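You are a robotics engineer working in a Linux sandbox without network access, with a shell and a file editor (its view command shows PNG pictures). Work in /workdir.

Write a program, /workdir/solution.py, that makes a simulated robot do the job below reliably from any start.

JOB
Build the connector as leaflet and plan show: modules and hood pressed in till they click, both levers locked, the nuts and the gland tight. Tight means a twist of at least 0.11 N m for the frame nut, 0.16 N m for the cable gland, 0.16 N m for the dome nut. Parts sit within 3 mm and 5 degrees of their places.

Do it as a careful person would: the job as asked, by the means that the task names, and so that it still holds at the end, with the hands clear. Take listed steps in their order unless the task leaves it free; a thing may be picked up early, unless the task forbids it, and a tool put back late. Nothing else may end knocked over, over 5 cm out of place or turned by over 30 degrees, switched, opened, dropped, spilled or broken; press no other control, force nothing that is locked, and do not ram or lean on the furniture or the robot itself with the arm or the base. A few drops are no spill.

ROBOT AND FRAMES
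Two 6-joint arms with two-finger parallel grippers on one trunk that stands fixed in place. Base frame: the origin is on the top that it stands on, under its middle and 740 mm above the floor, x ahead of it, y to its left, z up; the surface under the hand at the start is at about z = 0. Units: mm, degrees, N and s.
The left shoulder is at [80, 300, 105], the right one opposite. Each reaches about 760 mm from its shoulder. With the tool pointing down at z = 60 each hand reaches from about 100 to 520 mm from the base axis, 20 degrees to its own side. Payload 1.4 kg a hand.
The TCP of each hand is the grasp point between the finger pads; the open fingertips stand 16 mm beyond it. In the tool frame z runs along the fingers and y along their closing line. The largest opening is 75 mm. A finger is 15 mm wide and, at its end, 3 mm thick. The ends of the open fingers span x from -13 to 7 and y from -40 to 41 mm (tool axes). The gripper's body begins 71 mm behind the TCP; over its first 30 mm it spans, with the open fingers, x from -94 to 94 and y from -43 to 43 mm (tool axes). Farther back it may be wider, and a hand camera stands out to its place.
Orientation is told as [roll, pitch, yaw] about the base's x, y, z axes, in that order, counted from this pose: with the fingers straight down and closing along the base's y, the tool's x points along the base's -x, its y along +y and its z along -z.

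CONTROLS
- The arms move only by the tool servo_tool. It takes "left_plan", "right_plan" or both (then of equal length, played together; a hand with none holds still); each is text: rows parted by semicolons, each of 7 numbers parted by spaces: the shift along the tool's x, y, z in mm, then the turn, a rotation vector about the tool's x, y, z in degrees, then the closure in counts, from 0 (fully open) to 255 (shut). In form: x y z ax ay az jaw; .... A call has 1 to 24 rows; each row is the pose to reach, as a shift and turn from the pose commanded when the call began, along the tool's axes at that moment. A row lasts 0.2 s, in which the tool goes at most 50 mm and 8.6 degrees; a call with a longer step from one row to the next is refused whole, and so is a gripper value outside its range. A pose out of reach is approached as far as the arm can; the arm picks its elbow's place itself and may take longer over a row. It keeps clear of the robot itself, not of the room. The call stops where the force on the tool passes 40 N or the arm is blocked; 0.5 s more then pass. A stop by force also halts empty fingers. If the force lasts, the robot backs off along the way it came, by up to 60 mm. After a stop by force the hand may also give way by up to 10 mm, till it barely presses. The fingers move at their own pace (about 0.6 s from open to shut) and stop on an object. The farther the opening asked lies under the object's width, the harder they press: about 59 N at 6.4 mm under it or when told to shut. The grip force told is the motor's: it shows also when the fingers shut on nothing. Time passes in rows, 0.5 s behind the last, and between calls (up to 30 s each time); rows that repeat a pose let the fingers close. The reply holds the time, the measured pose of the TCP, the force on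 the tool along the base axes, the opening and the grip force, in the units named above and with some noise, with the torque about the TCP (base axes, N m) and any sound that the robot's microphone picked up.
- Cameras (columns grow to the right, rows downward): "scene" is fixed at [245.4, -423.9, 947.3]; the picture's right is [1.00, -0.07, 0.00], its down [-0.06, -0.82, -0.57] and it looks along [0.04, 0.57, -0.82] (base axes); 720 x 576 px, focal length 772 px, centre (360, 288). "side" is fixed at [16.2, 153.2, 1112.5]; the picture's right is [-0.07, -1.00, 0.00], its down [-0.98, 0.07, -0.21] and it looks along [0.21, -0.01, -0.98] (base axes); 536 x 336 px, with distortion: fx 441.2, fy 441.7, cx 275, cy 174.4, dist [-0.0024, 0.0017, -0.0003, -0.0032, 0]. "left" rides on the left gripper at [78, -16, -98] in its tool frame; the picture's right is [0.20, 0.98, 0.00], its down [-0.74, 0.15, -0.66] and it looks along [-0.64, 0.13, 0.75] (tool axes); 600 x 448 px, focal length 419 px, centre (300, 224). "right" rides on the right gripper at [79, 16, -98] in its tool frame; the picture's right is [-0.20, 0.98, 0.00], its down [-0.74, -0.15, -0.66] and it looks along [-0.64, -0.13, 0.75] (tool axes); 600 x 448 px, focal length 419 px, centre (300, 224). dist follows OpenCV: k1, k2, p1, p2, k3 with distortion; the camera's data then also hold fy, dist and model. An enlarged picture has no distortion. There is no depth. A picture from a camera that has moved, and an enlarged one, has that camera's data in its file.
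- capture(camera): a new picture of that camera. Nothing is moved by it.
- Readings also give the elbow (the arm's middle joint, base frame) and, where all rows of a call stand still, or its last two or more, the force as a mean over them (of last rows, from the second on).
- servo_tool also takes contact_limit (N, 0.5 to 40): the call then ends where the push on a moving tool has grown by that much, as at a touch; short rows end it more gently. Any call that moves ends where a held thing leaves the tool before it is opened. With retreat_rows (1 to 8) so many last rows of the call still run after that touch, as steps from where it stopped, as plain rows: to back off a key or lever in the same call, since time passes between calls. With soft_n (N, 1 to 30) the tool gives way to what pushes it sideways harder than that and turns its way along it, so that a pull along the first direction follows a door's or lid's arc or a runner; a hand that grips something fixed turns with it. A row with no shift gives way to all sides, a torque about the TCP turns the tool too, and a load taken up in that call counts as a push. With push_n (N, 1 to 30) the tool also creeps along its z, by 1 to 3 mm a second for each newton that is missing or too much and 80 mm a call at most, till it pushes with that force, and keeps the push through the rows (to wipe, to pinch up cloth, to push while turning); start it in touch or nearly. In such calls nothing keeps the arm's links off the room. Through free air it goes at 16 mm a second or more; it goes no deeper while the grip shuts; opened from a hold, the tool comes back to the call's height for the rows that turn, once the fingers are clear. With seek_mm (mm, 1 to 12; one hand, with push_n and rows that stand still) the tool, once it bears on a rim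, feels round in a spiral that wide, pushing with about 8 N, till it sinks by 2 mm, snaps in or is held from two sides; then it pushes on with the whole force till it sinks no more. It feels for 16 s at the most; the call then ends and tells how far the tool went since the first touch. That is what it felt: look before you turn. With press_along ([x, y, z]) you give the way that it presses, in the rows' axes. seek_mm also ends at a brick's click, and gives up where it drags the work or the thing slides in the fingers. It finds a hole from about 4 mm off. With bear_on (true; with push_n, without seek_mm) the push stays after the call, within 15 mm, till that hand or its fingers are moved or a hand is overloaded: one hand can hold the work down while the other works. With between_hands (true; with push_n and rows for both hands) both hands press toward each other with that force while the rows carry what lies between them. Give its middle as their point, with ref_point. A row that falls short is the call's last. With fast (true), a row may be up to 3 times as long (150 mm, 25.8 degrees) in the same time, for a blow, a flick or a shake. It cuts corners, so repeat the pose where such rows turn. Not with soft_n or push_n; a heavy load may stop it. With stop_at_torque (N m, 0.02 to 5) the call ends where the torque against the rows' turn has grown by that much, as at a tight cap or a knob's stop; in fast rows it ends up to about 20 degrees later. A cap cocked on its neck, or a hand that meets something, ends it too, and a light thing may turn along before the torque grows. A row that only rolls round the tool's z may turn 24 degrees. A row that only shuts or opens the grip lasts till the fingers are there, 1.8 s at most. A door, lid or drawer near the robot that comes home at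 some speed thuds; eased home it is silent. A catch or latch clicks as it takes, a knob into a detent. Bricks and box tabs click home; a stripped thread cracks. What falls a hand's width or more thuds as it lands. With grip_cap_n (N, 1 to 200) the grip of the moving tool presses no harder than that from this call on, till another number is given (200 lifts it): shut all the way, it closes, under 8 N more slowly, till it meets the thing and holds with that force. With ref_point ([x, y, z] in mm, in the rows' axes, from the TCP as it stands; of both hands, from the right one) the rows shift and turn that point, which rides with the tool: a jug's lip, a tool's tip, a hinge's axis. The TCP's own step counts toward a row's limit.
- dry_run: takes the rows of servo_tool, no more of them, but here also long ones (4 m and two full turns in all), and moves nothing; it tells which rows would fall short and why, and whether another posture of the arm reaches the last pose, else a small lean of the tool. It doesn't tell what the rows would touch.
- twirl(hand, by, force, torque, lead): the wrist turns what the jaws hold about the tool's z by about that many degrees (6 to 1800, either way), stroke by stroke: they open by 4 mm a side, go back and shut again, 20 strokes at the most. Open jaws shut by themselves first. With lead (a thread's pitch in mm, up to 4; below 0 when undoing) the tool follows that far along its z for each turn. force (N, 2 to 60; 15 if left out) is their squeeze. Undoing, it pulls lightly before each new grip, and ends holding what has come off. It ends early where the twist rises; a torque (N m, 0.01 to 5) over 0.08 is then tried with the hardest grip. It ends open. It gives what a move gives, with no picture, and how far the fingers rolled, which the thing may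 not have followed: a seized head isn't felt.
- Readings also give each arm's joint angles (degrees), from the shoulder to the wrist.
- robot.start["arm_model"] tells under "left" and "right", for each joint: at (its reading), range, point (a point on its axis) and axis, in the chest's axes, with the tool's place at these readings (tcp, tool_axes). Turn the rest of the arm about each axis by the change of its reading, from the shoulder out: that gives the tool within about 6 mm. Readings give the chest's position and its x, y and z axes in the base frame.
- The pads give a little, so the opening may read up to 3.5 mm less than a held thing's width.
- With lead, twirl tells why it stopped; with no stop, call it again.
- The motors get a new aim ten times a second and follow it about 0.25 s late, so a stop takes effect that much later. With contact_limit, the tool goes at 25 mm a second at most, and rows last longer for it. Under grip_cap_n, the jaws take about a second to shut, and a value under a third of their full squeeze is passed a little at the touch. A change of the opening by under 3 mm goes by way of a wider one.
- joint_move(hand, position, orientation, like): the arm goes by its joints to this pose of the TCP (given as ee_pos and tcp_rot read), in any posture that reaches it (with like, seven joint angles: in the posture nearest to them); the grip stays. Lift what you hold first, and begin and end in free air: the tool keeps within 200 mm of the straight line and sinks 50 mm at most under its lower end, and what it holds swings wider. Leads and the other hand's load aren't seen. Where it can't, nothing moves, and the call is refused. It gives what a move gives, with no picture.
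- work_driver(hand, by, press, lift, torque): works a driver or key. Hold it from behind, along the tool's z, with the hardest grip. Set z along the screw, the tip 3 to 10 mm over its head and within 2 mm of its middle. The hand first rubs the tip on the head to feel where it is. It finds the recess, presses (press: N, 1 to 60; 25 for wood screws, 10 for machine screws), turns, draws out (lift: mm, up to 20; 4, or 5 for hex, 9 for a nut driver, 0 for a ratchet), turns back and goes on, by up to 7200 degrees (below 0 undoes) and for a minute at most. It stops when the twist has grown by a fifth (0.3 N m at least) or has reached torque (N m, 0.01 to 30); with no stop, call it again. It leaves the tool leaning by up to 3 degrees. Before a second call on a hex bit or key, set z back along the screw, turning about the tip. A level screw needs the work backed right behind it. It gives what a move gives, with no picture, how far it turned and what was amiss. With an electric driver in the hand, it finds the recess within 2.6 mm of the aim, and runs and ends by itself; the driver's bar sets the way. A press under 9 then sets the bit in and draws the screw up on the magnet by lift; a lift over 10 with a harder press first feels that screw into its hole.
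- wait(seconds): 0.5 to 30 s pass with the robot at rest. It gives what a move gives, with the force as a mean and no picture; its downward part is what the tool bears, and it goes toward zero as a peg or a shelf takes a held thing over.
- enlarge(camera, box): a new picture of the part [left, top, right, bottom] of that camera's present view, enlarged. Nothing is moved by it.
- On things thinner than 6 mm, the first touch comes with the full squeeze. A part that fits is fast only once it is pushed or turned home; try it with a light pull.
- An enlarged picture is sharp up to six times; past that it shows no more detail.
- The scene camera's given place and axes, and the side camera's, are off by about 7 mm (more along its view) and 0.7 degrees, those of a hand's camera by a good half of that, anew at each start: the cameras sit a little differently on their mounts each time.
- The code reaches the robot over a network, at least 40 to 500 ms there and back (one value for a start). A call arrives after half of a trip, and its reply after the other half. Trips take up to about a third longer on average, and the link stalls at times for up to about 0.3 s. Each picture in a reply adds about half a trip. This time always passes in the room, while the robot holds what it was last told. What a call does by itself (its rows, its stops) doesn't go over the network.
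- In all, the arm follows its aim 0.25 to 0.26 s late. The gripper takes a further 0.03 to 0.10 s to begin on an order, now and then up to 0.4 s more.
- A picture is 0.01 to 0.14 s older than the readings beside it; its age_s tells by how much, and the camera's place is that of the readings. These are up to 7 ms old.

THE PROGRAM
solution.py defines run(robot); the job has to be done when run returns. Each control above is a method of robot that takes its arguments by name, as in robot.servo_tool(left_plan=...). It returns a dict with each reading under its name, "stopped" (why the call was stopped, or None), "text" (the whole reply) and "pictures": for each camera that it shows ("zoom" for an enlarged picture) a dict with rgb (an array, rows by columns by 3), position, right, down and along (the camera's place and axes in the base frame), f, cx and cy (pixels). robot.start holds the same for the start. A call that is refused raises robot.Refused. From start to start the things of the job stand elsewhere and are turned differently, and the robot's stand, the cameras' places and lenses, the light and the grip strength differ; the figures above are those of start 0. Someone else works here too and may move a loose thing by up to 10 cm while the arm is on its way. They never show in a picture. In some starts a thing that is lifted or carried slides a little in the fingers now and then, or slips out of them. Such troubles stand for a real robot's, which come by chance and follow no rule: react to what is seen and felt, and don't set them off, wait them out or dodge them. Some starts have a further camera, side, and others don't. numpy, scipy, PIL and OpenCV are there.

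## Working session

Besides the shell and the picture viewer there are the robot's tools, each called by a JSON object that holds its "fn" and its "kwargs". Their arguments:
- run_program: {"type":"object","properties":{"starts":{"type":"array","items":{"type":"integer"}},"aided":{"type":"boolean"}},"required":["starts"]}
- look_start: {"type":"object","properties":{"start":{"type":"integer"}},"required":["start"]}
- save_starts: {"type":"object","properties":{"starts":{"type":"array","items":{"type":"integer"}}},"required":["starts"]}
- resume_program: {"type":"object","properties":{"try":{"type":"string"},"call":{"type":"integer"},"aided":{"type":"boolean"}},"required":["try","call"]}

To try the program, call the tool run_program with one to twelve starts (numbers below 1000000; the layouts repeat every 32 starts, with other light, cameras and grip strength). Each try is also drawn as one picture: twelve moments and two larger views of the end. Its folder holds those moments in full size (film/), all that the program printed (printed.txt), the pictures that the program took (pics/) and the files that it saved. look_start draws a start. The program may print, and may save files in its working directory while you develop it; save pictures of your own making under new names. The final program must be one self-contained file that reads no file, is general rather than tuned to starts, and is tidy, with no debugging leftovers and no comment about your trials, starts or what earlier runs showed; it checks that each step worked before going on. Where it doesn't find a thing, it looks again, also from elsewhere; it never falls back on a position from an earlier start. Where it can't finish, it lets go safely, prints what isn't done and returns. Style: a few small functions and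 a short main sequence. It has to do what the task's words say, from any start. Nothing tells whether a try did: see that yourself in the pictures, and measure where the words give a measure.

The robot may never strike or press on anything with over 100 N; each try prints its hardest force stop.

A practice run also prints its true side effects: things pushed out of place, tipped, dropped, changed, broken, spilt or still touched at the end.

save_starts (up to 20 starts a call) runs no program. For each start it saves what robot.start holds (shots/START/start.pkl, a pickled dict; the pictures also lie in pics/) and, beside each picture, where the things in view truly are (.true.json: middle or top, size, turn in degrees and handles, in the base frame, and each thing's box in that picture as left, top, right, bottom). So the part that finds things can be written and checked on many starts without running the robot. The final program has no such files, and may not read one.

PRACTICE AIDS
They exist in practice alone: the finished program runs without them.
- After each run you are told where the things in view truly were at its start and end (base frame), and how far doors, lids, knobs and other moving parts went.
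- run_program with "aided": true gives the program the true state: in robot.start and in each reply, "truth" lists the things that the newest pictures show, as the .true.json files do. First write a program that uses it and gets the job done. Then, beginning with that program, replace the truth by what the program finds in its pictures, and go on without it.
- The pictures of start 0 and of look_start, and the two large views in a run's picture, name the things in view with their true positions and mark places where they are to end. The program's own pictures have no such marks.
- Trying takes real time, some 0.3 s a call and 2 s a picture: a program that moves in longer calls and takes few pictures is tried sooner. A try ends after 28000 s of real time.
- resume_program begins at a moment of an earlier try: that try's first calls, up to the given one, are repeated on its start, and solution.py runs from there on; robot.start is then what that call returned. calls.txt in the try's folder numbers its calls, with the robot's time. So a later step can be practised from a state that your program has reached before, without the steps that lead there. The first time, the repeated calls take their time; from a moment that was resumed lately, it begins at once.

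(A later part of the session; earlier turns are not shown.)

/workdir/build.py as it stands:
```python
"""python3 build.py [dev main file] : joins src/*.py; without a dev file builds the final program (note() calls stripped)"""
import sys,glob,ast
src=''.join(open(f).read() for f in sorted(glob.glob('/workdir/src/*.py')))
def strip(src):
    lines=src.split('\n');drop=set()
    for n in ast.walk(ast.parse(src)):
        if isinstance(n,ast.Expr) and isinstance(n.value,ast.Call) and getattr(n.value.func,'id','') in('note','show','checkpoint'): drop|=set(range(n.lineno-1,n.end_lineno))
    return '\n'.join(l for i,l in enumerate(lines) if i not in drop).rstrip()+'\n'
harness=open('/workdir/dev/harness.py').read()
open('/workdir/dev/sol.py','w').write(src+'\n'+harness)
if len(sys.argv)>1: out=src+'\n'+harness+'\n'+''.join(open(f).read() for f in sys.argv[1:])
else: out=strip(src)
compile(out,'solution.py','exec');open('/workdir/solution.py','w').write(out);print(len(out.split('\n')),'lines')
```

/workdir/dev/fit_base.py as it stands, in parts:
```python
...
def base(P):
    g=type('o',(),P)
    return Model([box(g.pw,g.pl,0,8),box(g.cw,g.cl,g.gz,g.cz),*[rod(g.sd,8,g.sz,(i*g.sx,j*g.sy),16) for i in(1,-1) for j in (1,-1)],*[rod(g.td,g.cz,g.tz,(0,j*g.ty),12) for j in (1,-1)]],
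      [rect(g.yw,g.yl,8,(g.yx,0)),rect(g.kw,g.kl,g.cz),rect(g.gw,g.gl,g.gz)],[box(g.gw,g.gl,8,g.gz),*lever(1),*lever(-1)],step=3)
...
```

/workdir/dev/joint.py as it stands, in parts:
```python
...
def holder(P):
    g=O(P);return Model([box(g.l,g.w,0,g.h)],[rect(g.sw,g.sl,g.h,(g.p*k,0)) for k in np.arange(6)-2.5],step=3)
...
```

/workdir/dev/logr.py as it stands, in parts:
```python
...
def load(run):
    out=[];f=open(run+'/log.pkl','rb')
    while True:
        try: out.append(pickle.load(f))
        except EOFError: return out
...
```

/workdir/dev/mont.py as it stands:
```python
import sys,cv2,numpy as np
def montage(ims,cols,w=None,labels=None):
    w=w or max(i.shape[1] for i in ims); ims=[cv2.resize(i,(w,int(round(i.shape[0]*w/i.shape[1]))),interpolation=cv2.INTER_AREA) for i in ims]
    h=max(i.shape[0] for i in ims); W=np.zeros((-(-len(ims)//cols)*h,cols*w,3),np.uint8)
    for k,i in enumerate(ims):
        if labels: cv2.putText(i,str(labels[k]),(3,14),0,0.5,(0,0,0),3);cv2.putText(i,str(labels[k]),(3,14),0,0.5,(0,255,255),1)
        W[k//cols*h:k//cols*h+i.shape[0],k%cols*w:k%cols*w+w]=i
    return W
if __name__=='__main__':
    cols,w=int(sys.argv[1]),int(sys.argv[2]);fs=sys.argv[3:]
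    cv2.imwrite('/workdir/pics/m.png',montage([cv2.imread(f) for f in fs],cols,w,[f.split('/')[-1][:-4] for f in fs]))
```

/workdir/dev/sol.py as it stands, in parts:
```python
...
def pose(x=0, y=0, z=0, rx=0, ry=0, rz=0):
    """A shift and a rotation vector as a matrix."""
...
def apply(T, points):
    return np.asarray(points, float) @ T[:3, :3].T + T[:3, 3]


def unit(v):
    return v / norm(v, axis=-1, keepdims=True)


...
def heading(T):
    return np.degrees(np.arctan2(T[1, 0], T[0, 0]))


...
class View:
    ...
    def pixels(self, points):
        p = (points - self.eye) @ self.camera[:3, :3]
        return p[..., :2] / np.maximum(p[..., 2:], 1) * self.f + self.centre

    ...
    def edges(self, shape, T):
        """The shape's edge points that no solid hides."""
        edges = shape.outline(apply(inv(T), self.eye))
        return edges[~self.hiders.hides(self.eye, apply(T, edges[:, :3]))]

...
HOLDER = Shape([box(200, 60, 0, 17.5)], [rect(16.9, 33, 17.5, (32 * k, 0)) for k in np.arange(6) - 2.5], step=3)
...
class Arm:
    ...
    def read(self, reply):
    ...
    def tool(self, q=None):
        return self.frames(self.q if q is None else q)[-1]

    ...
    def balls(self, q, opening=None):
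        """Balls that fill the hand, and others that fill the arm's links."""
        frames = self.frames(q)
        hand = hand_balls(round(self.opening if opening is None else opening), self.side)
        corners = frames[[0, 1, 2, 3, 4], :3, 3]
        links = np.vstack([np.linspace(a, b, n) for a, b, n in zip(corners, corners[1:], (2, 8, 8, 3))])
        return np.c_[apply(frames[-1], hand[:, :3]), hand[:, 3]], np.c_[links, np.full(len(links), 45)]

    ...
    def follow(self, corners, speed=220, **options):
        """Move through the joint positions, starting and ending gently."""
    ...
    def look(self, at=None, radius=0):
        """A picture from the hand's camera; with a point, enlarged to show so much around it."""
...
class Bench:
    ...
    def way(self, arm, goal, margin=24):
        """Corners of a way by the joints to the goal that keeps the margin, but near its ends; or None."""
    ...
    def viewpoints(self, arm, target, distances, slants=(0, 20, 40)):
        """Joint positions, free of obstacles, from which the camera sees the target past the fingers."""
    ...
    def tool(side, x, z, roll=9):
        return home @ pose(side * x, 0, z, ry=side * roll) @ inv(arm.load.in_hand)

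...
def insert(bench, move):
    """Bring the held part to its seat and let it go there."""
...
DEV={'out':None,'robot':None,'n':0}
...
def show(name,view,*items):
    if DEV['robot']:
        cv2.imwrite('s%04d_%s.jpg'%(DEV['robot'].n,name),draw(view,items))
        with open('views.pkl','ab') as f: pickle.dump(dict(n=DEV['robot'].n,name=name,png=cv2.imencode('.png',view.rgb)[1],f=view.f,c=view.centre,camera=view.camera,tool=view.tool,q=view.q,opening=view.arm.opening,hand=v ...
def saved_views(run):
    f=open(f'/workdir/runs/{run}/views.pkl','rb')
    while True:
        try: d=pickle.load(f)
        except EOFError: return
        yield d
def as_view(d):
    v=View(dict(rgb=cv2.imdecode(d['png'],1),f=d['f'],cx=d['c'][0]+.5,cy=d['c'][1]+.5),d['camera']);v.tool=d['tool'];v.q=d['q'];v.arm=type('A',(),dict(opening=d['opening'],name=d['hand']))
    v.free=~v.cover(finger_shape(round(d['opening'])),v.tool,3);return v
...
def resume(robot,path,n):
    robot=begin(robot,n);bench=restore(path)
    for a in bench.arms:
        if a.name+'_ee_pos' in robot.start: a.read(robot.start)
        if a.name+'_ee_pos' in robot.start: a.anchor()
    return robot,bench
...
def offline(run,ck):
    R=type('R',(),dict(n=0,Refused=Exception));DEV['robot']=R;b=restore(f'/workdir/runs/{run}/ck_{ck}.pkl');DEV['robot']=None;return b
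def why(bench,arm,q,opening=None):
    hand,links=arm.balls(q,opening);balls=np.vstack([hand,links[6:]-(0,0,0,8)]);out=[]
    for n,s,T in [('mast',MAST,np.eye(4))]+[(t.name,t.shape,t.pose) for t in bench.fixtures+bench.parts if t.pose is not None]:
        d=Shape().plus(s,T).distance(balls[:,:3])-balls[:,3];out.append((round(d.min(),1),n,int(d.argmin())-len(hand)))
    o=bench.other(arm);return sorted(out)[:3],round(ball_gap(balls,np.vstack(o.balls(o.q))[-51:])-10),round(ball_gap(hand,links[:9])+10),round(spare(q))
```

```bash
cd /workdir && grep -v " drive " runs/056_start179/dbg.txt | awk '/CHECKPOINT 07/{f=1} f' | cut -c1-200 | head -70; echo; grep -v " drive " runs/056_start184/dbg.txt | awk '/CHECKPOINT 07/{f=1} f' | cut -c1-200 | head -120
```

```text
#544 CHECKPOINT 07 clock 919.50 cpu 107.98
#545 permits 6 left hand would fall short: row 12, 13, 14, 15, 16, 17, 18, 19, 20 (row 12: joint 6 at its end (1 is at the shoulder); short by 13.0 mm and 153.0 degr
#546 permits 3 left hand would fall short: row 15, 16 (row 15: the arm would meet the robot's body; short by 5.0 mm and 0.0 degrees; no clear posture reaches the las
#547 permits 7 left hand would fall short: row 9, 10, 11, 12, 13, 14, 15, 16, 17, 18 (row 9: joint 4 at its end (1 is at the shoulder); short by 10.0 mm and 153.0 de
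#548 permits 3 left hand would fall short: row 11, 12, 13, 14, 15, 16 (row 11: the arm would meet the robot's body; short by 6.0 mm and 0.0 degrees; no clear posture
#549 permits 6 left hand would fall short: row 12, 13, 14, 15, 16, 17, 18, 19, 20 (row 12: the arm would meet the robot's body; short by 11.0 mm and 166.0 degrees; n
#549 TROUBLE the signal module cannot be got at
#553 end signal module 0.95 1.00 0.96
#553 end signal module 0.95 1.00 0.96
#553 identify ['signal module'] [151.5 250.7 17.9] -> 0.76 signal module 1.00 [151.1 249.0 -0.60]
#553 TROUBLE the signal module cannot be got at
#556 end signal module 0.95 1.00 0.96
#556 identify ['signal module'] [150.8 249.1 17.3] -> 0.81 signal module 1.00 [150.9 248.9 -0.84]
#556 TROUBLE the signal module cannot be got at
#559 end signal module 0.95 1.00 0.98
#559 end signal module 0.95 1.00 0.98
#559 identify ['signal module'] [150.6 249.0 17.1] -> 0.79 signal module 1.00 [153.8 249.5 0.48]
#561 permits 3 left hand would fall short: row 14, 15, 16 (row 14: the arm would meet the robot's body; short by 5.0 mm and 0.0 degrees; no clear posture reaches the
#561 TROUBLE the signal module cannot be got at
#564 end signal module 0.95 1.00 0.97
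#564 identify ['signal module'] [153.6 249.5 18.4] -> 0.86 signal module 1.00 [150.1 249.4 -0.59]
#564 TROUBLE the signal module cannot be got at
#567 end signal module 0.95 1.00 0.98
#567 end signal module 0.95 1.00 0.97
#567 identify ['signal module'] [150.1 249.3 17.3] -> 0.69 signal module 1.00 [153.8 247.9 0.94]
#567 TROUBLE the signal module cannot be got at
#570 end signal module 0.95 1.00 0.98
#570 end signal module 0.95 1.00 0.98
#570 identify ['signal module'] [153.7 248.1 18.8] -> 0.78 signal module 1.00 [151.4 250.5 -0.62]
#570 TROUBLE the signal module cannot be got at

#554 CHECKPOINT 07 clock 1101.80 cpu 135.04
#555 permits 3 right hand would fall short: row 14, 15, 16 (row 14: the arm would meet the robot's body; short by 4.0 mm and 0.0 degrees; no clear posture reaches th
#556 permits 3 every row is in reach
#557 permits 3 right hand would fall short: row 8, 9, 10, 11, 12, 13, 14, 15, 16 (row 8: joint 6 at its end (1 is at the shoulder); short by 8.0 mm and 107.0 degrees
#558 permits 3 right hand would fall short: row 16 (row 16: the arm would meet the robot's body; short by 5.0 mm and 0.0 degrees; no clear posture reaches the last p
#559 permits 3 every row is in reach
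#560 permits 3 right hand would fall short: row 8, 9, 10, 11, 12, 13, 14, 15, 16 (row 8: joint 6 at its end (1 is at the shoulder); short by 25.0 mm and 146.0 degree
#561 permits 3 every row is in reach
#562 permits 3 every row is in reach
#562 move signal module False signal module right (30.6, 40.6) 35.82 36.00 [443.6 -298.3 0.00]
#566 end signal module 0.98 1.00 0.98
#566 part signal module 1.10 [3.64 3.18 2.30 0.05 -0.29 -0.24]
#570 TROUBLE it found no way there; nothing moved
#571 permits 6 right hand would fall short: row 19, 20 (row 19: the arm would meet the robot's body; short by 9.0 mm and 0.0 degrees; no clear posture reaches the la
#572 permits 3 right hand would fall short: row 10, 11, 12, 13, 14, 15, 16 (row 10: the arm would meet the robot's body; short by 7.0 mm and 0.0 degrees; no clear po
#573 permits 6 right hand would fall short: row 19, 20 (row 19: the arm would meet the robot's body; short by 5.0 mm and 0.0 degrees; no clear posture reaches the la
#574 permits 3 every row is in reach
#575 permits 5 right hand would fall short: row 8, 9, 10, 11, 12, 13, 14, 15, 16 (row 8: joint 4 at its end (1 is at the shoulder); short by 78.0 mm and 273.0 degree
#576 permits 3 every row is in reach
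#577 permits 3 every row is in reach
#577 move signal module False signal module right (14, 24) 44.42 45.00 [443.6 -298.3 0.00]
#580 end signal module 0.94 1.00 0.99
#580 part signal module 1.13 [-2.52 3.12 -0.06 1.20 0.53 0.31]
#587 TROUBLE it found no way there; nothing moved
#587 TROUBLE the signal module cannot be got at
#590 sweep [-165.0 -285.0 10.0] 2311 [62.6 20.4 83.8 32.9 44.7 89.0]
#593 sweep [-195.0 -255.0 10.0] 2161 [64.8 11.8 96.0 28.1 45.8 91.2]
#593 sweep [-195.0 -315.0 10.0] 2089 False
#596 sweep [-150.0 -330.0 10.0] 2076 [63.7 32.3 66.7 37.7 45.3 90.3]
#597 end signal module 0.83 0.44 0.99
#597 end signal module 0.81 0.44 0.98
#597 identify ['signal module'] [126.8 -392.7 21.5] -> 0.68 signal module 1.00 [115.7 -386.8 0.08]
#599 permits 3 right hand would fall short: row 9, 10, 11, 12, 13, 14, 15, 16 (row 9: the arm would meet the robot's body; short by 5.0 mm and 0.0 degrees; no clear 
#600 permits 3 every row is in reach
#601 permits 3 every row is in reach
#601 move signal module False signal module right (14, 24) 36.91 36.00 [384.5 -252.2 0.00]
#604 end signal module 0.97 1.00 0.99
#604 part signal module 1.22 [-2.54 4.10 1.50 -0.66 0.27 0.06]
#619 grasp miss [-11.1 -2.01 0.65 0.44 -2.68 0.48] [1.10 -0.80 9.20]
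#619 gripped 24.70 14 [-11.1 -2.01 0.65 0.44 -2.68 0.48] [1.10 -0.80 9.20]
#621 TROUBLE the signal module was missed
#624 sweep [-165.0 -285.0 10.0] 2311 [62.5 20.6 83.6 33.2 44.8 89.1]
#627 sweep [-195.0 -255.0 10.0] 2158 [64.1 11.9 95.8 28.7 45.5 90.6]
#627 sweep [-195.0 -315.0 10.0] 2087 False
#630 sweep [-150.0 -330.0 10.0] 2074 [63.6 32.3 66.3 38.3 45.4 90.2]
#631 end signal module -0.83 0.39 0.96
#631 end signal module 0.83 0.40 0.99
#631 identify ['signal module'] [125.2 -394.6 21.5] -> 0.65 signal module 1.00 [114.2 -385.8 0.68]
#633 permits 3 every row is in reach
#634 permits 3 every row is in reach
#634 move signal module False signal module right (14, 24) 36.87 36.00 [384.5 -252.2 0.00]
#637 end signal module 0.97 1.00 0.99
#637 part signal module 1.22 [-2.60 3.43 0.99 -0.36 0.18 0.02]
#652 grasp miss [-10.7 -2.33 3.02 0.71 -2.61 0.41] [0.90 -0.80 0.90]
#652 gripped 24.60 14 [-10.7 -2.33 3.02 0.71 -2.61 0.41] [0.90 -0.80 0.90]
#654 TROUBLE the signal module was missed
#657 sweep [-165.0 -285.0 10.0] 2311 [62.5 20.1 84.6 32.3 44.4 89.2]
#660 sweep [-195.0 -255.0 10.0] 2162 [65.6 32.0 53.0 70.0 47.2 52.5]
#663 sweep [-135.0 -315.0 10.0] 2081 [61.1 31.6 67.4 40.1 43.4 87.2]
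#664 end signal module -0.82 0.56 0.97
#664 identify ['signal module'] [124.0 -389.7 21.5] -> 0.81 signal module 1.00 [115.7 -386.5 1.15]
#666 permits 3 every row is in reach
#667 permits 3 right hand would fall short: row 8, 9, 10, 11, 12, 13, 14, 15, 16 (row 8: the arm would meet the robot's body; short by 25.0 mm and 15.0 degrees; anot
#668 permits 3 every row is in reach
#669 permits 3 every row is in reach
#669 move signal module False signal module right (14, 24) 36.82 36.00 [384.5 -252.2 0.00]
#672 end signal module 0.97 1.00 0.99
#672 part signal module 1.22 [-2.67 4.09 0.39 -0.45 0.20 0.04]
#687 grasp miss [-12.5 -1.46 0.30 0.13 -3.09 0.52] [3.50 -1.60 12.0]
#687 gripped 24.50 14 [-12.5 -1.46 0.30 0.13 -3.09 0.52] [3.50 -1.60 12.0]
#689 TROUBLE the signal module was missed
#692 sweep [-165.0 -285.0 10.0] 2311 [62.4 20.7 83.9 32.9 44.7 88.9]
#695 sweep [-195.0 -255.0 10.0] 2156 [64.4 11.9 95.8 28.6 45.6 90.7]
#695 sweep [-195.0 -315.0 10.0] 2087 False
#698 sweep [-150.0 -330.0 10.0] 2074 [63.7 32.4 66.3 38.2 45.5 90.1]
#699 end signal module -0.84 0.44 0.96
#699 end signal module 0.83 0.44 0.98
#699 identify ['signal module'] [125.9 -394.0 21.5] -> 0.71 signal module 1.00 [115.2 -386.5 0.68]
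#701 permits 3 every row is in reach
#702 permits 3 every row is in reach
#702 move signal module False signal module right (14, 24) 36.96 36.00 [368.9 -281.9 0.00]
#705 end signal module 0.97 1.00 0.99
#705 part signal module 1.20 [-1.98 4.12 1.32 -0.79 0.06 0.20]
#720 grasp miss [-12.7 -2.39 0.71 0.45 -2.90 0.44] [3.70 -2.70 8.70]
#720 gripped 24.70 14 [-12.7 -2.39 0.71 0.45 -2.90 0.44] [3.70 -2.70 8.70]
#722 TROUBLE the signal module was missed
```

```bash
cd /workdir && cat > /tmp/dr.py <<'EOF'
import sys;sys.path.insert(0,'/workdir/dev')
import logr,numpy as np
for run,a,b in (('056_start179',544,562),('056_start184',554,622)):
    for n,name,kw,r,tag in logr.load('/workdir/runs/'+run):
        if a<=n<=b and name=='dry_run' and 'every row' not in r['text']: print(n,r['text'][:520])
EOF
python3 /tmp/dr.py; cat dev/t_self2.py | head -60; grep " drive " runs/056_start184/dbg.txt | awk -F'[# ]' '$2>=566 && $2<=570 || $2>=604 && $2<=621' | cut -c1-330
```

```text
545 left hand would fall short: row 12, 13, 14, 15, 16, 17, 18, 19, 20 (row 12: joint 6 at its end (1 is at the shoulder); short by 13.0 mm and 153.0 degrees; no clear posture reaches the last pose from here; it does with the tool turned by [6.0, 10.0, 9.0] degrees about the base axes)
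546 left hand would fall short: row 15, 16 (row 15: the arm would meet the robot's body; short by 5.0 mm and 0.0 degrees; no clear posture reaches the last pose from here; it does with the tool turned by [-13.0, 8.0, 1.0] degrees about the base axes)
547 left hand would fall short: row 9, 10, 11, 12, 13, 14, 15, 16, 17, 18 (row 9: joint 4 at its end (1 is at the shoulder); short by 10.0 mm and 153.0 degrees; no clear posture reaches the last pose from here; it does with the tool turned by [7.0, 12.0, 5.0] degrees about the base axes)
548 left hand would fall short: row 11, 12, 13, 14, 15, 16 (row 11: the arm would meet the robot's body; short by 6.0 mm and 0.0 degrees; no clear posture reaches the last pose from here; it does with the tool turned by [-4.0, 14.0, -1.0] degrees about the base axes)
549 left hand would fall short: row 12, 13, 14, 15, 16, 17, 18, 19, 20 (row 12: the arm would meet the robot's body; short by 11.0 mm and 166.0 degrees; no clear posture reaches the last pose from here; it does with the tool turned by [6.0, 8.0, 11.0] degrees about the base axes)
561 left hand would fall short: row 14, 15, 16 (row 14: the arm would meet the robot's body; short by 5.0 mm and 0.0 degrees; no clear posture reaches the last pose from here; it does with the tool turned by [8.0, 13.0, 1.0] degrees about the base axes)
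555 right hand would fall short: row 14, 15, 16 (row 14: the arm would meet the robot's body; short by 4.0 mm and 0.0 degrees; no clear posture reaches the last pose from here)
557 right hand would fall short: row 8, 9, 10, 11, 12, 13, 14, 15, 16 (row 8: joint 6 at its end (1 is at the shoulder); short by 8.0 mm and 107.0 degrees; another posture of the arm reaches the last pose)
558 right hand would fall short: row 16 (row 16: the arm would meet the robot's body; short by 5.0 mm and 0.0 degrees; no clear posture reaches the last pose from here; it does with the tool turned by [-1.0, 14.0, 4.0] degrees about the base axes)
560 right hand would fall short: row 8, 9, 10, 11, 12, 13, 14, 15, 16 (row 8: joint 6 at its end (1 is at the shoulder); short by 25.0 mm and 146.0 degrees; another posture of the arm reaches the last pose)
571 right hand would fall short: row 19, 20 (row 19: the arm would meet the robot's body; short by 9.0 mm and 0.0 degrees; no clear posture reaches the last pose from here; it does with the tool turned by [10.0, 11.0, -2.0] degrees about the base axes)
572 right hand would fall short: row 10, 11, 12, 13, 14, 15, 16 (row 10: the arm would meet the robot's body; short by 7.0 mm and 0.0 degrees; no clear posture reaches the last pose from here)
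573 right hand would fall short: row 19, 20 (row 19: the arm would meet the robot's body; short by 5.0 mm and 0.0 degrees; no clear posture reaches the last pose from here; it does with the tool turned by [9.0, 11.0, -5.0] degrees about the base axes)
575 right hand would fall short: row 8, 9, 10, 11, 12, 13, 14, 15, 16 (row 8: joint 4 at its end (1 is at the shoulder); short by 78.0 mm and 273.0 degrees; no clear posture reaches the last pose from here; it does with the tool turned by [11.0, -1.0, 10.0] degrees about the base axes)
599 right hand would fall short: row 9, 10, 11, 12, 13, 14, 15, 16 (row 9: the arm would meet the robot's body; short by 5.0 mm and 0.0 degrees; no clear posture reaches the last pose from here; it does with the tool turned by [8.0, 29.0, -1.0] degrees about the base axes)
from t_self import *
from scipy.optimize import least_squares
def bq(side,a,b,s):
    d=norm(gap(link_frames(side,a)[-1],link_frames(side,b)[-1])[:3]);return b+(a-b)*np.clip((s-2.5)/9,0,1)
def fr(side,q):
    f=np.array(link_frames(side,q));M=np.diag([1,side,1,1.]);return M@f@M   # mirrored to left
FB=np.array([fr(b[0],bq(*b)) for b in B]);FF=np.array([fr(s,q) for s,q in F]+[fr(s,p[4]) for s,p,t in D if re.search(r'\(row (\d+)',t) and int(re.search(r'\(row (\d+)',t)[1])>5][::3])
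def seg(P,a,b):
    d=b-a;t=np.clip(((P-a)*d).sum(-1)/(d*d).sum(-1),0,1);return norm(P-a-t[...,None]*d,axis=-1)
H0=np.array([(80,-16,-104,25),(0,45,-70,12),(0,-45,-70,12),(-80,45,-70,12),(-80,-45,-70,12),(-44,0,-130,38),(0,20,0,8),(0,-20,0,8),(40,-10,-95,15),(-44,0,-170,38)],float)
def dist(x,Fs,parts=False):
    H=x[:H0.size].reshape(-1,4);y=x[H0.size:]
    P=np.einsum('nij,kj->nki',Fs[:,6,:3,:3],H[:,:3])+Fs[:,6,None,:3,3]
    loc=lambda k,p:(Fs[:,k,:3,:3]@np.array(p,float)+Fs[:,k,:3,3])[:,None]
    G=np.stack([seg(P,np.array([60,300,0.]),np.array([60,300,y[0]]))-y[1],
       seg(P,loc(1,(y[2],0,y[3])),loc(1,(y[4],0,264)))-y[5],
       seg(P,loc(0,(y[6],-y[7],y[8])),loc(0,(y[6],y[7],y[8])))-y[9],
       seg(P,np.array([y[10],0,0.]),np.array([y[11],0,400.]))-y[12],
       seg(P,np.array([60,300-y[13],0.]),np.array([60,300+y[13],0.]))-y[14]],-1)-H[:,3,None]
    G=G.reshape(len(G),-1)
    return (G.min(1),G.argmin(1)) if parts else G.min(1)
x0=np.r_[H0.ravel(),60,42,0,0,0,40,20,15,41,35,0,-40,45,80,15]
def res(x): return np.r_[dist(x,FB),np.minimum(dist(x,FF),0),(x-x0)/12]
x=least_squares(res,x0,loss='soft_l1',f_scale=2).x
np.set_printoptions(precision=0);print(x[:H0.size].reshape(-1,4),x[H0.size:])
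d,k=dist(x,FB,True);print(np.percentile(d,[0,1,5,25,50,75,95,99,100]),np.percentile(dist(x,FF),[0,1,5]));print(Counter(k//5),Counter(k%5))
for i in np.argsort(-d)[:12]: print(round(d[i]),k[i]//5,k[i]%5,FB[i,6,:3,3],FB[i,6,:3,2]*10,apply(FB[i,6],(80,-16,-104)),bq(*B[i]))
#567 drive 1 {} [118.7 -420.2 66.2] [0.50 -1.00 0.50] 40.80 {}
#568 drive 1 {} [115.9 -412.1 64.7] [1.60 -1.80 -0.30] 40.80 {}
#569 drive 1 {} [115.8 -410.8 63.8] [-0.20 -1.10 -0.50] 40.80 {'right hand out of reach, approached as far as the arm can': "row 1 (row 1: the arm would meet the robot's body; short by 18.0 mm and 1.0 degrees)"}
#605 drive 1 {} [152.0 -394.5 49.1] [0.00 -0.20 -0.80] 24.70 {}
#606 drive 2 {} [149.8 -398.8 54.6] [1.10 0.00 -0.90] 24.70 {}
#607 drive 1 {} [149.5 -398.4 55.2] [3.00 -2.10 -0.80] 24.70 {}
#608 drive 1 {} [149.5 -399.0 56.0] [1.20 -0.30 -0.60] 24.70 {}
#609 drive 1 {} [148.7 -398.4 55.9] [2.00 -0.70 -0.60] 24.70 {}
#610 drive 1 {} [148.4 -398.3 54.7] [-3.00 1.70 0.00] 24.70 {}
#611 drive 2 {} [139.5 -394.1 39.7] [3.60 0.10 0.10] 24.70 {}
#612 drive 1 {} [137.6 -395.3 39.5] [1.80 -2.90 -2.10] 24.70 {}
#613 drive 2 {} [130.5 -395.4 26.1] [2.70 -0.30 4.80] 24.70 {}
#614 drive 1 {} [129.9 -395.3 25.5] [1.10 -1.00 4.20] 24.20 {}
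#615 drive 1 {} [129.7 -395.5 25.5] [2.40 -1.70 6.10] 24.60 {}
#616 drive 1 {} [129.7 -395.4 25.4] [0.60 0.70 7.50] 24.60 {}
#617 drive 1 {} [129.6 -395.0 25.7] [0.90 -0.90 9.70] 24.70 {}
#618 drive 1 {} [129.6 -394.9 25.8] [1.50 -0.90 8.50] 24.70 {}
#619 drive 1 {} [129.6 -394.8 26.0] [1.10 -0.80 9.20] 24.70 {}
#620 drive 1 {} [129.3 -394.6 26.0] [0.90 -1.50 9.40] 24.70 {}
#621 drive 3 {} [151.0 -401.1 50.4] [-2.70 0.90 0.70] 24.20 {}
```

```bash
cd /workdir && ls runs/056_start184/film | head -20; python3 dev/mont.py 2 760 runs/056_start184/s0604_part.jpg runs/056_start184/s0566_part.jpg runs/056_start179/s0553*.jpg runs/056_start179/pics/000_scene.png runs/056_start184/pics/000_scene.png
```

```text
00_0s.png
01_41s.png
02_89s.png
03_136s.png
04_200s.png
05_297s.png
06_463s.png
07_649s.png
08_854s.png
09_1001s.png
10_1177s.png
11_1370s.png
```

View /workdir/pics/m.png

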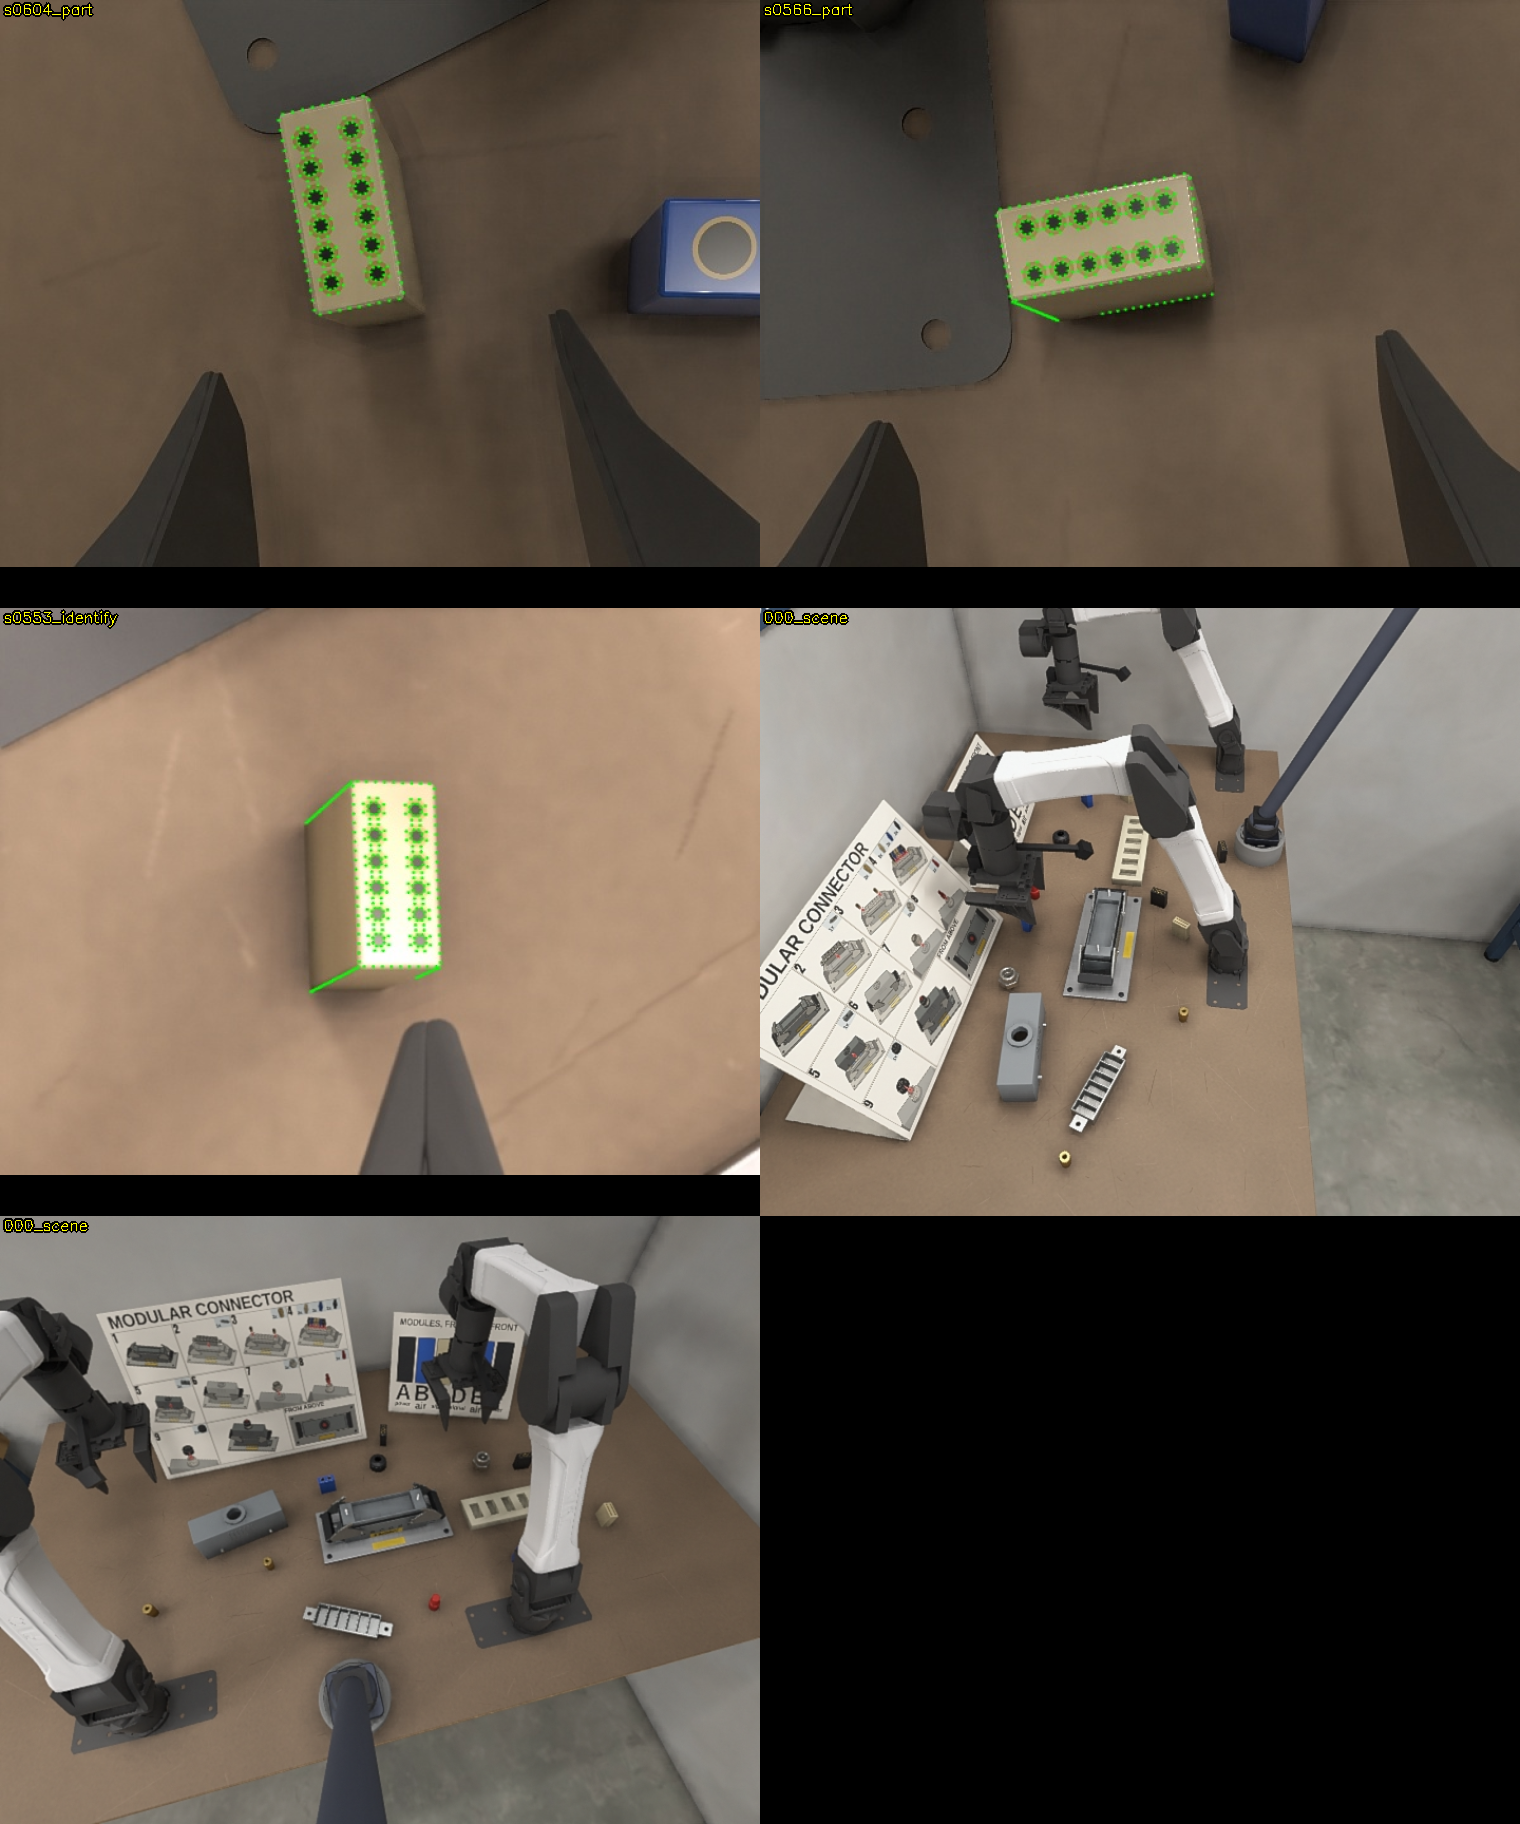

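```bash
cd /workdir && cat > dev/m_y.py <<'EOF'
def run(robot):
    robot,bench=resume(robot,'/workdir/runs/056_start184/ck_07.pkl',618)
    try:
        L,R=bench.arms
        print(R.q,R.tool())
        robot.capture(camera='right');robot.enlarge(camera='scene',box=[440,260,680,452])
        tgt=np.array([110,-350,70.])
        for want in ((0.2,0.9,0.35),(0.7,0.6,0.35)):
            st=[q for q in bench.viewpoints(L,tgt,(330,400,480),(60,70,80))]
            st.sort(key=lambda q:-unit((L.tool(q)@L.mount)[:3,3]-tgt)@want)
            for q in st[:6]:
                c=bench.way(L,q)
                if c and L.follow(c):
                    v=L.look(tgt,120);show('close',v);print(unit(v.eye-tgt).round(2),norm(v.eye-tgt));break
    except Exception: traceback.print_exc(file=sys.stdout)
EOF
python3 build.py dev/m_y.py
```

```text
2104 lines
```

{"fn": "resume_program", "kwargs": {"try": "056_start184", "call": 618, "aided": true}}

```text
start 184: the program ran to its end; ended at 1259 s after 8 calls; force stops 0; side effects: conn rack is still touched; picture: runs/057_start184/film.png
truly, at the start (base frame, mm): module frame middle [115.0, -10.0, 11.0], turned -115.0 degrees; sealing bung middle [110.0, -153.0, 20.0], turned 140.0 degrees; frame nut middle [248.0, 104.0, 13.0], turned -120.0 degrees; frame nut middle [209.0, 299.0, 13.0], turned -22.0 degrees; power module middle [354.0, -421.0, 18.0], turned -5.0 degrees; air module middle [392.0, -23.0, 18.0], turned 3.0 degrees; signal module middle [195.0, -514.0, 18.0], turned 81.0 degrees; signal module middle [119.0, -381.0, 18.0], turned 95.0 degrees; air module middle [153.0, -330.0, 18.0], turned -26.0 degrees; power module middle [494.0, -163.0, 18.0], turned -107.0 degrees; connector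 hood middle [331.0, 144.0, 33.0], turned 103.0 degrees; cable gland middle [375.0, -340.0, 16.0], turned -79.0 degrees; dome nut middle [428.0, -135.0, 11.0], turned 2.0 degrees; right locking lever middle [283.0, -199.0, 41.0], turned to 35.0 degrees (shut 0.0, open 35.0); module holder middle [263.0, -365.0, 9.0], turned -90.0 degrees; module plan middle [600.0, -348.0, 89.0], turned -110.0 degrees
truly, at the end (base frame, mm): module frame middle [283.0, -110.0, 67.0], turned -90.0 degrees; sealing bung middle [110.0, -153.0, 20.0], turned 140.0 degrees; frame nut middle [283.0, -46.0, 83.0], turned -22.0 degrees; frame nut middle [232.0, -240.0, 8.0], turned -89.0 degrees; power module middle [354.0, -421.0, 18.0], turned -5.0 degrees; air module middle [284.0, -135.0, 110.0], turned 90.0 degrees; signal module middle [195.0, -514.0, 18.0], turned 81.0 degrees; signal module middle [120.0, -384.0, 18.0], turned 79.0 degrees; air module middle [153.0, -330.0, 18.0], turned -26.0 degrees; power module middle [283.0, -140.0, 85.0], turned -79.0 degrees; connector hood middle [331.0, 144.0, 33.0], turned 103.0 degrees; cable gland middle [375.0, -340.0, 16.0], turned -79.0 degrees; dome nut middle [428.0, -135.0, 11.0], turned 2.0 degrees; module holder middle [269.0, -371.0, 9.0], turned -92.0 degrees; right locking lever middle [283.0, -199.0, 41.0], turned to 35.0 degrees (shut 0.0, open 35.0); left locking lever middle [283.0, -21.0, 41.0], turned to 35.0 degrees (shut 0.0, open 35.0)
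truly, parts that move: right locking lever turns from 0 (shut) to 35 (open) degrees: 35 at the start, 35 to 35 on the way, 35 at the end; left locking lever turns from 0 (shut) to 35 (open) degrees: 35 at the start, 35 to 35 on the way, 35 at the end
[-31.28  11.55 131.45  68.56 102.45 -12.26] [[  -0.8     0.26   -0.54  123.74]
 [   0.23    0.97    0.13 -393.61]
 [   0.55   -0.02   -0.83   27.91]
 [   0.      0.      0.      1.  ]]
[-0.    0.94  0.35] 330.9071259621479
[0.66 0.67 0.34] 399.78055042946664
```

```bash
cd /workdir && ls runs/057_start184 runs/057_start184/pics | tail -22; python3 dev/mont.py 2 760 $(ls runs/057_start184/pics/*.png | tail -4)
```

```text
runs/057_start184:
calls.txt
dbg.txt
film
film.png
log.pkl
pics
printed.txt
s0624_close.jpg
s0626_close.jpg
solution.py
views.pkl

runs/057_start184/pics:
679_right.json
679_right.png
680_zoom.json
680_zoom.png
682_zoom.json
682_zoom.png
684_zoom.json
684_zoom.png
```

View /workdir/pics/m.png

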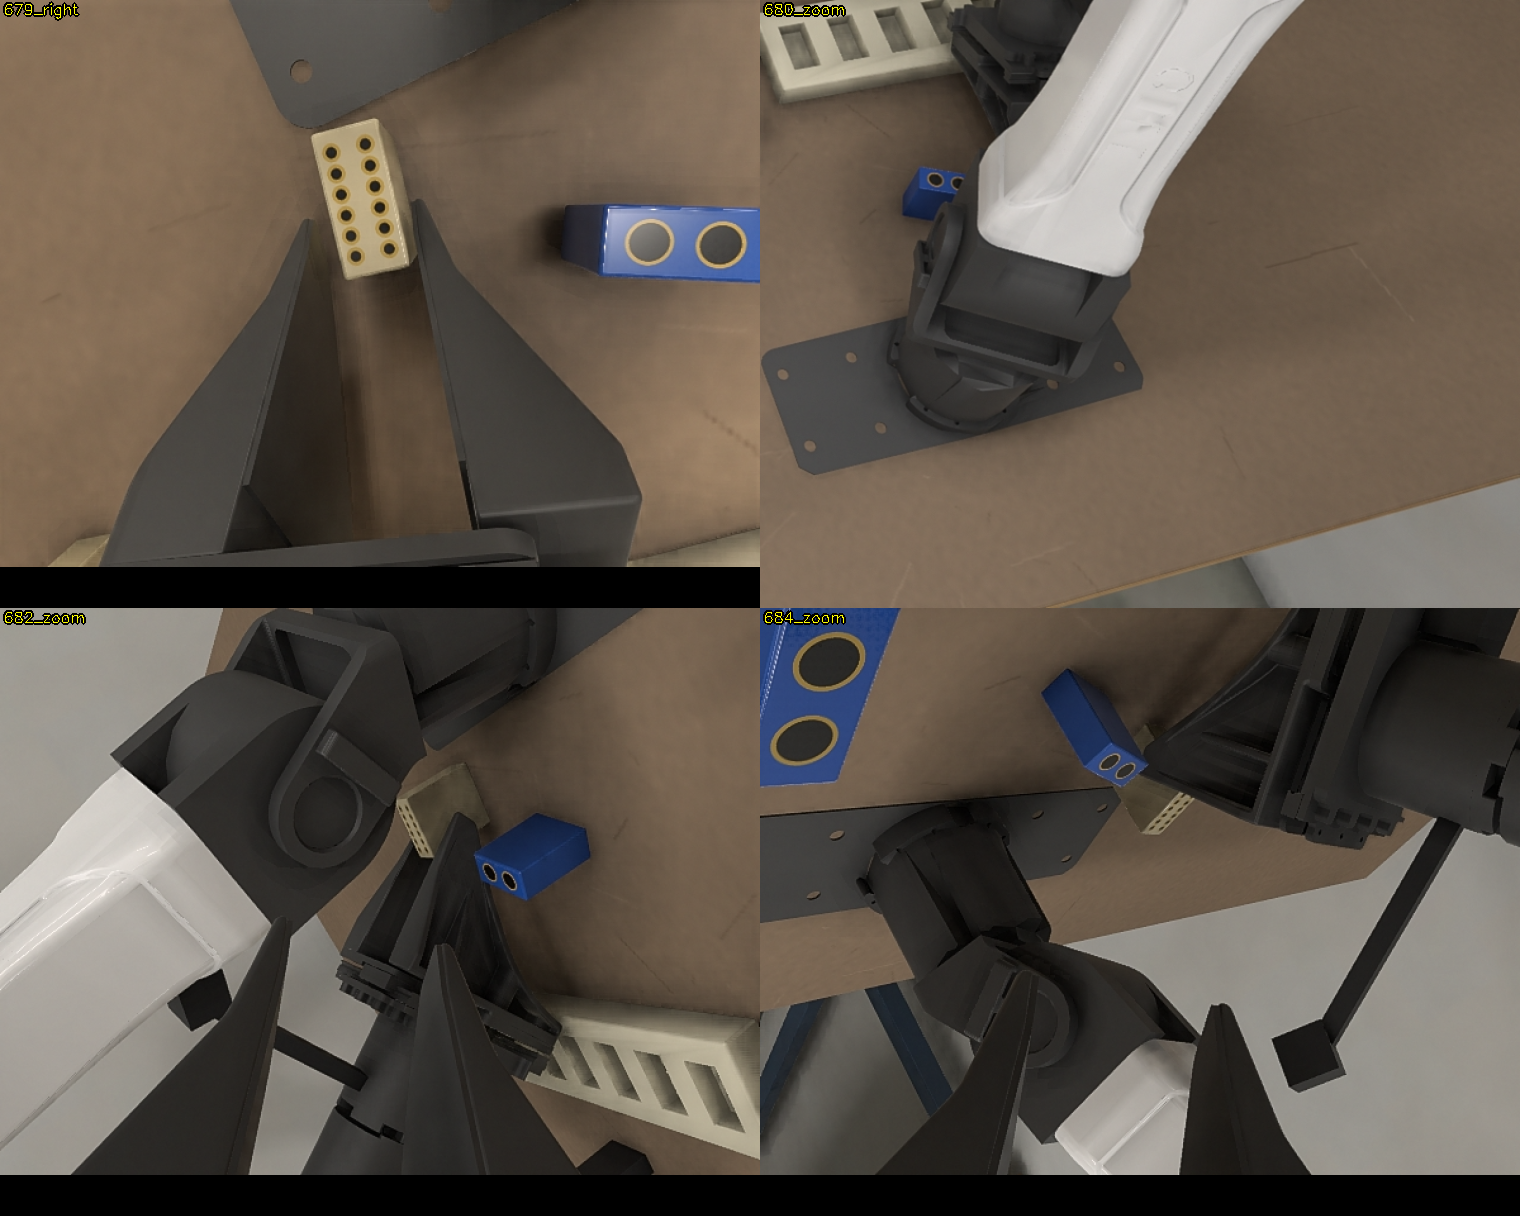

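```bash
cd /workdir && cat > /tmp/ov.py <<'EOF'
import sys;sys.path.insert(0,'/workdir/dev')
from sol import *
import logr
DEV['out']=open('/dev/null','w')
b=offline('056_start184','07');L,R=b.arms
log=logr.load('/workdir/runs/057_start184');R.read([r for n,nm,kw,r,t in log if 'right_ee_pos' in r][-1])
print(b.holder.pose[:3,3],heading(b.holder.pose),b.base.pose[:3,3],R.errors,L.errors)
ims=[]
for d in saved_views('057_start184'):
    v=as_view(d);im=cv2.resize(np.uint8(255*(v.rgb/255.)**0.55)[:,:,::-1],None,fx=1.6,fy=1.6)
    P=R.balls(R.q)[0]
    for p in P:
        u=v.pixels(p[:3])*1.6;cv2.circle(im,tuple(u.astype(int)),max(2,int(p[3]*1.6*v.f/norm(p[:3]-v.eye))),(0,255,0),1)
    for p in apply(b.holder.pose,HOLDER.edges[:,:3]): cv2.circle(im,tuple((v.pixels(p)*1.6).astype(int)),1,(0,0,255),-1)
    ims.append(im)
cv2.imwrite('/workdir/pics/m.png',np.hstack(ims))
for n,nm,kw,r,t in logr.load('/workdir/runs/056_start184'):
    if n in (10,100,560,604,612,619,700) and r.get('truth'): print(n,[(x['centre'],x['yaw'],x['size']) for x in r['truth'] if 'holder' in x['name']])
print(why(b,R,R.q))
EOF
python3 /tmp/ov.py
```

```text
[ 256.86 -370.76    0.  ] 88.7644130653362 [ 282.09 -115.17    0.  ] [ 0.86 -2.04 -0.68 -0.42 -1.43 -0.24 -1.48  0.8   0.42  0.62 -1.5  -2.16] [-0.76  2.04  4.64 -0.14 -1.41 -0.13  0.81  2.51 -0.39 -3.21 -0.17  3.36]
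10 [([263.0, -365.0, 9.0], -90.0, [200.0, 60.0, 18.0])]
100 []
560 [([263.0, -365.0, 9.0], -90.0, [200.0, 60.0, 18.0])]
604 [([270.0, -370.0, 9.0], -91.0, [200.0, 60.0, 18.0])]
612 [([270.0, -370.0, 9.0], -91.0, [200.0, 60.0, 18.0])]
619 [([268.0, -370.0, 9.0], -91.0, [200.0, 60.0, 18.0])]
700 []
([(np.float64(-3.6), 'signal module', -282), (np.float64(10.9), 'table', -281), (np.float64(12.6), 'holder', -73)], 541, 6, 19)
```

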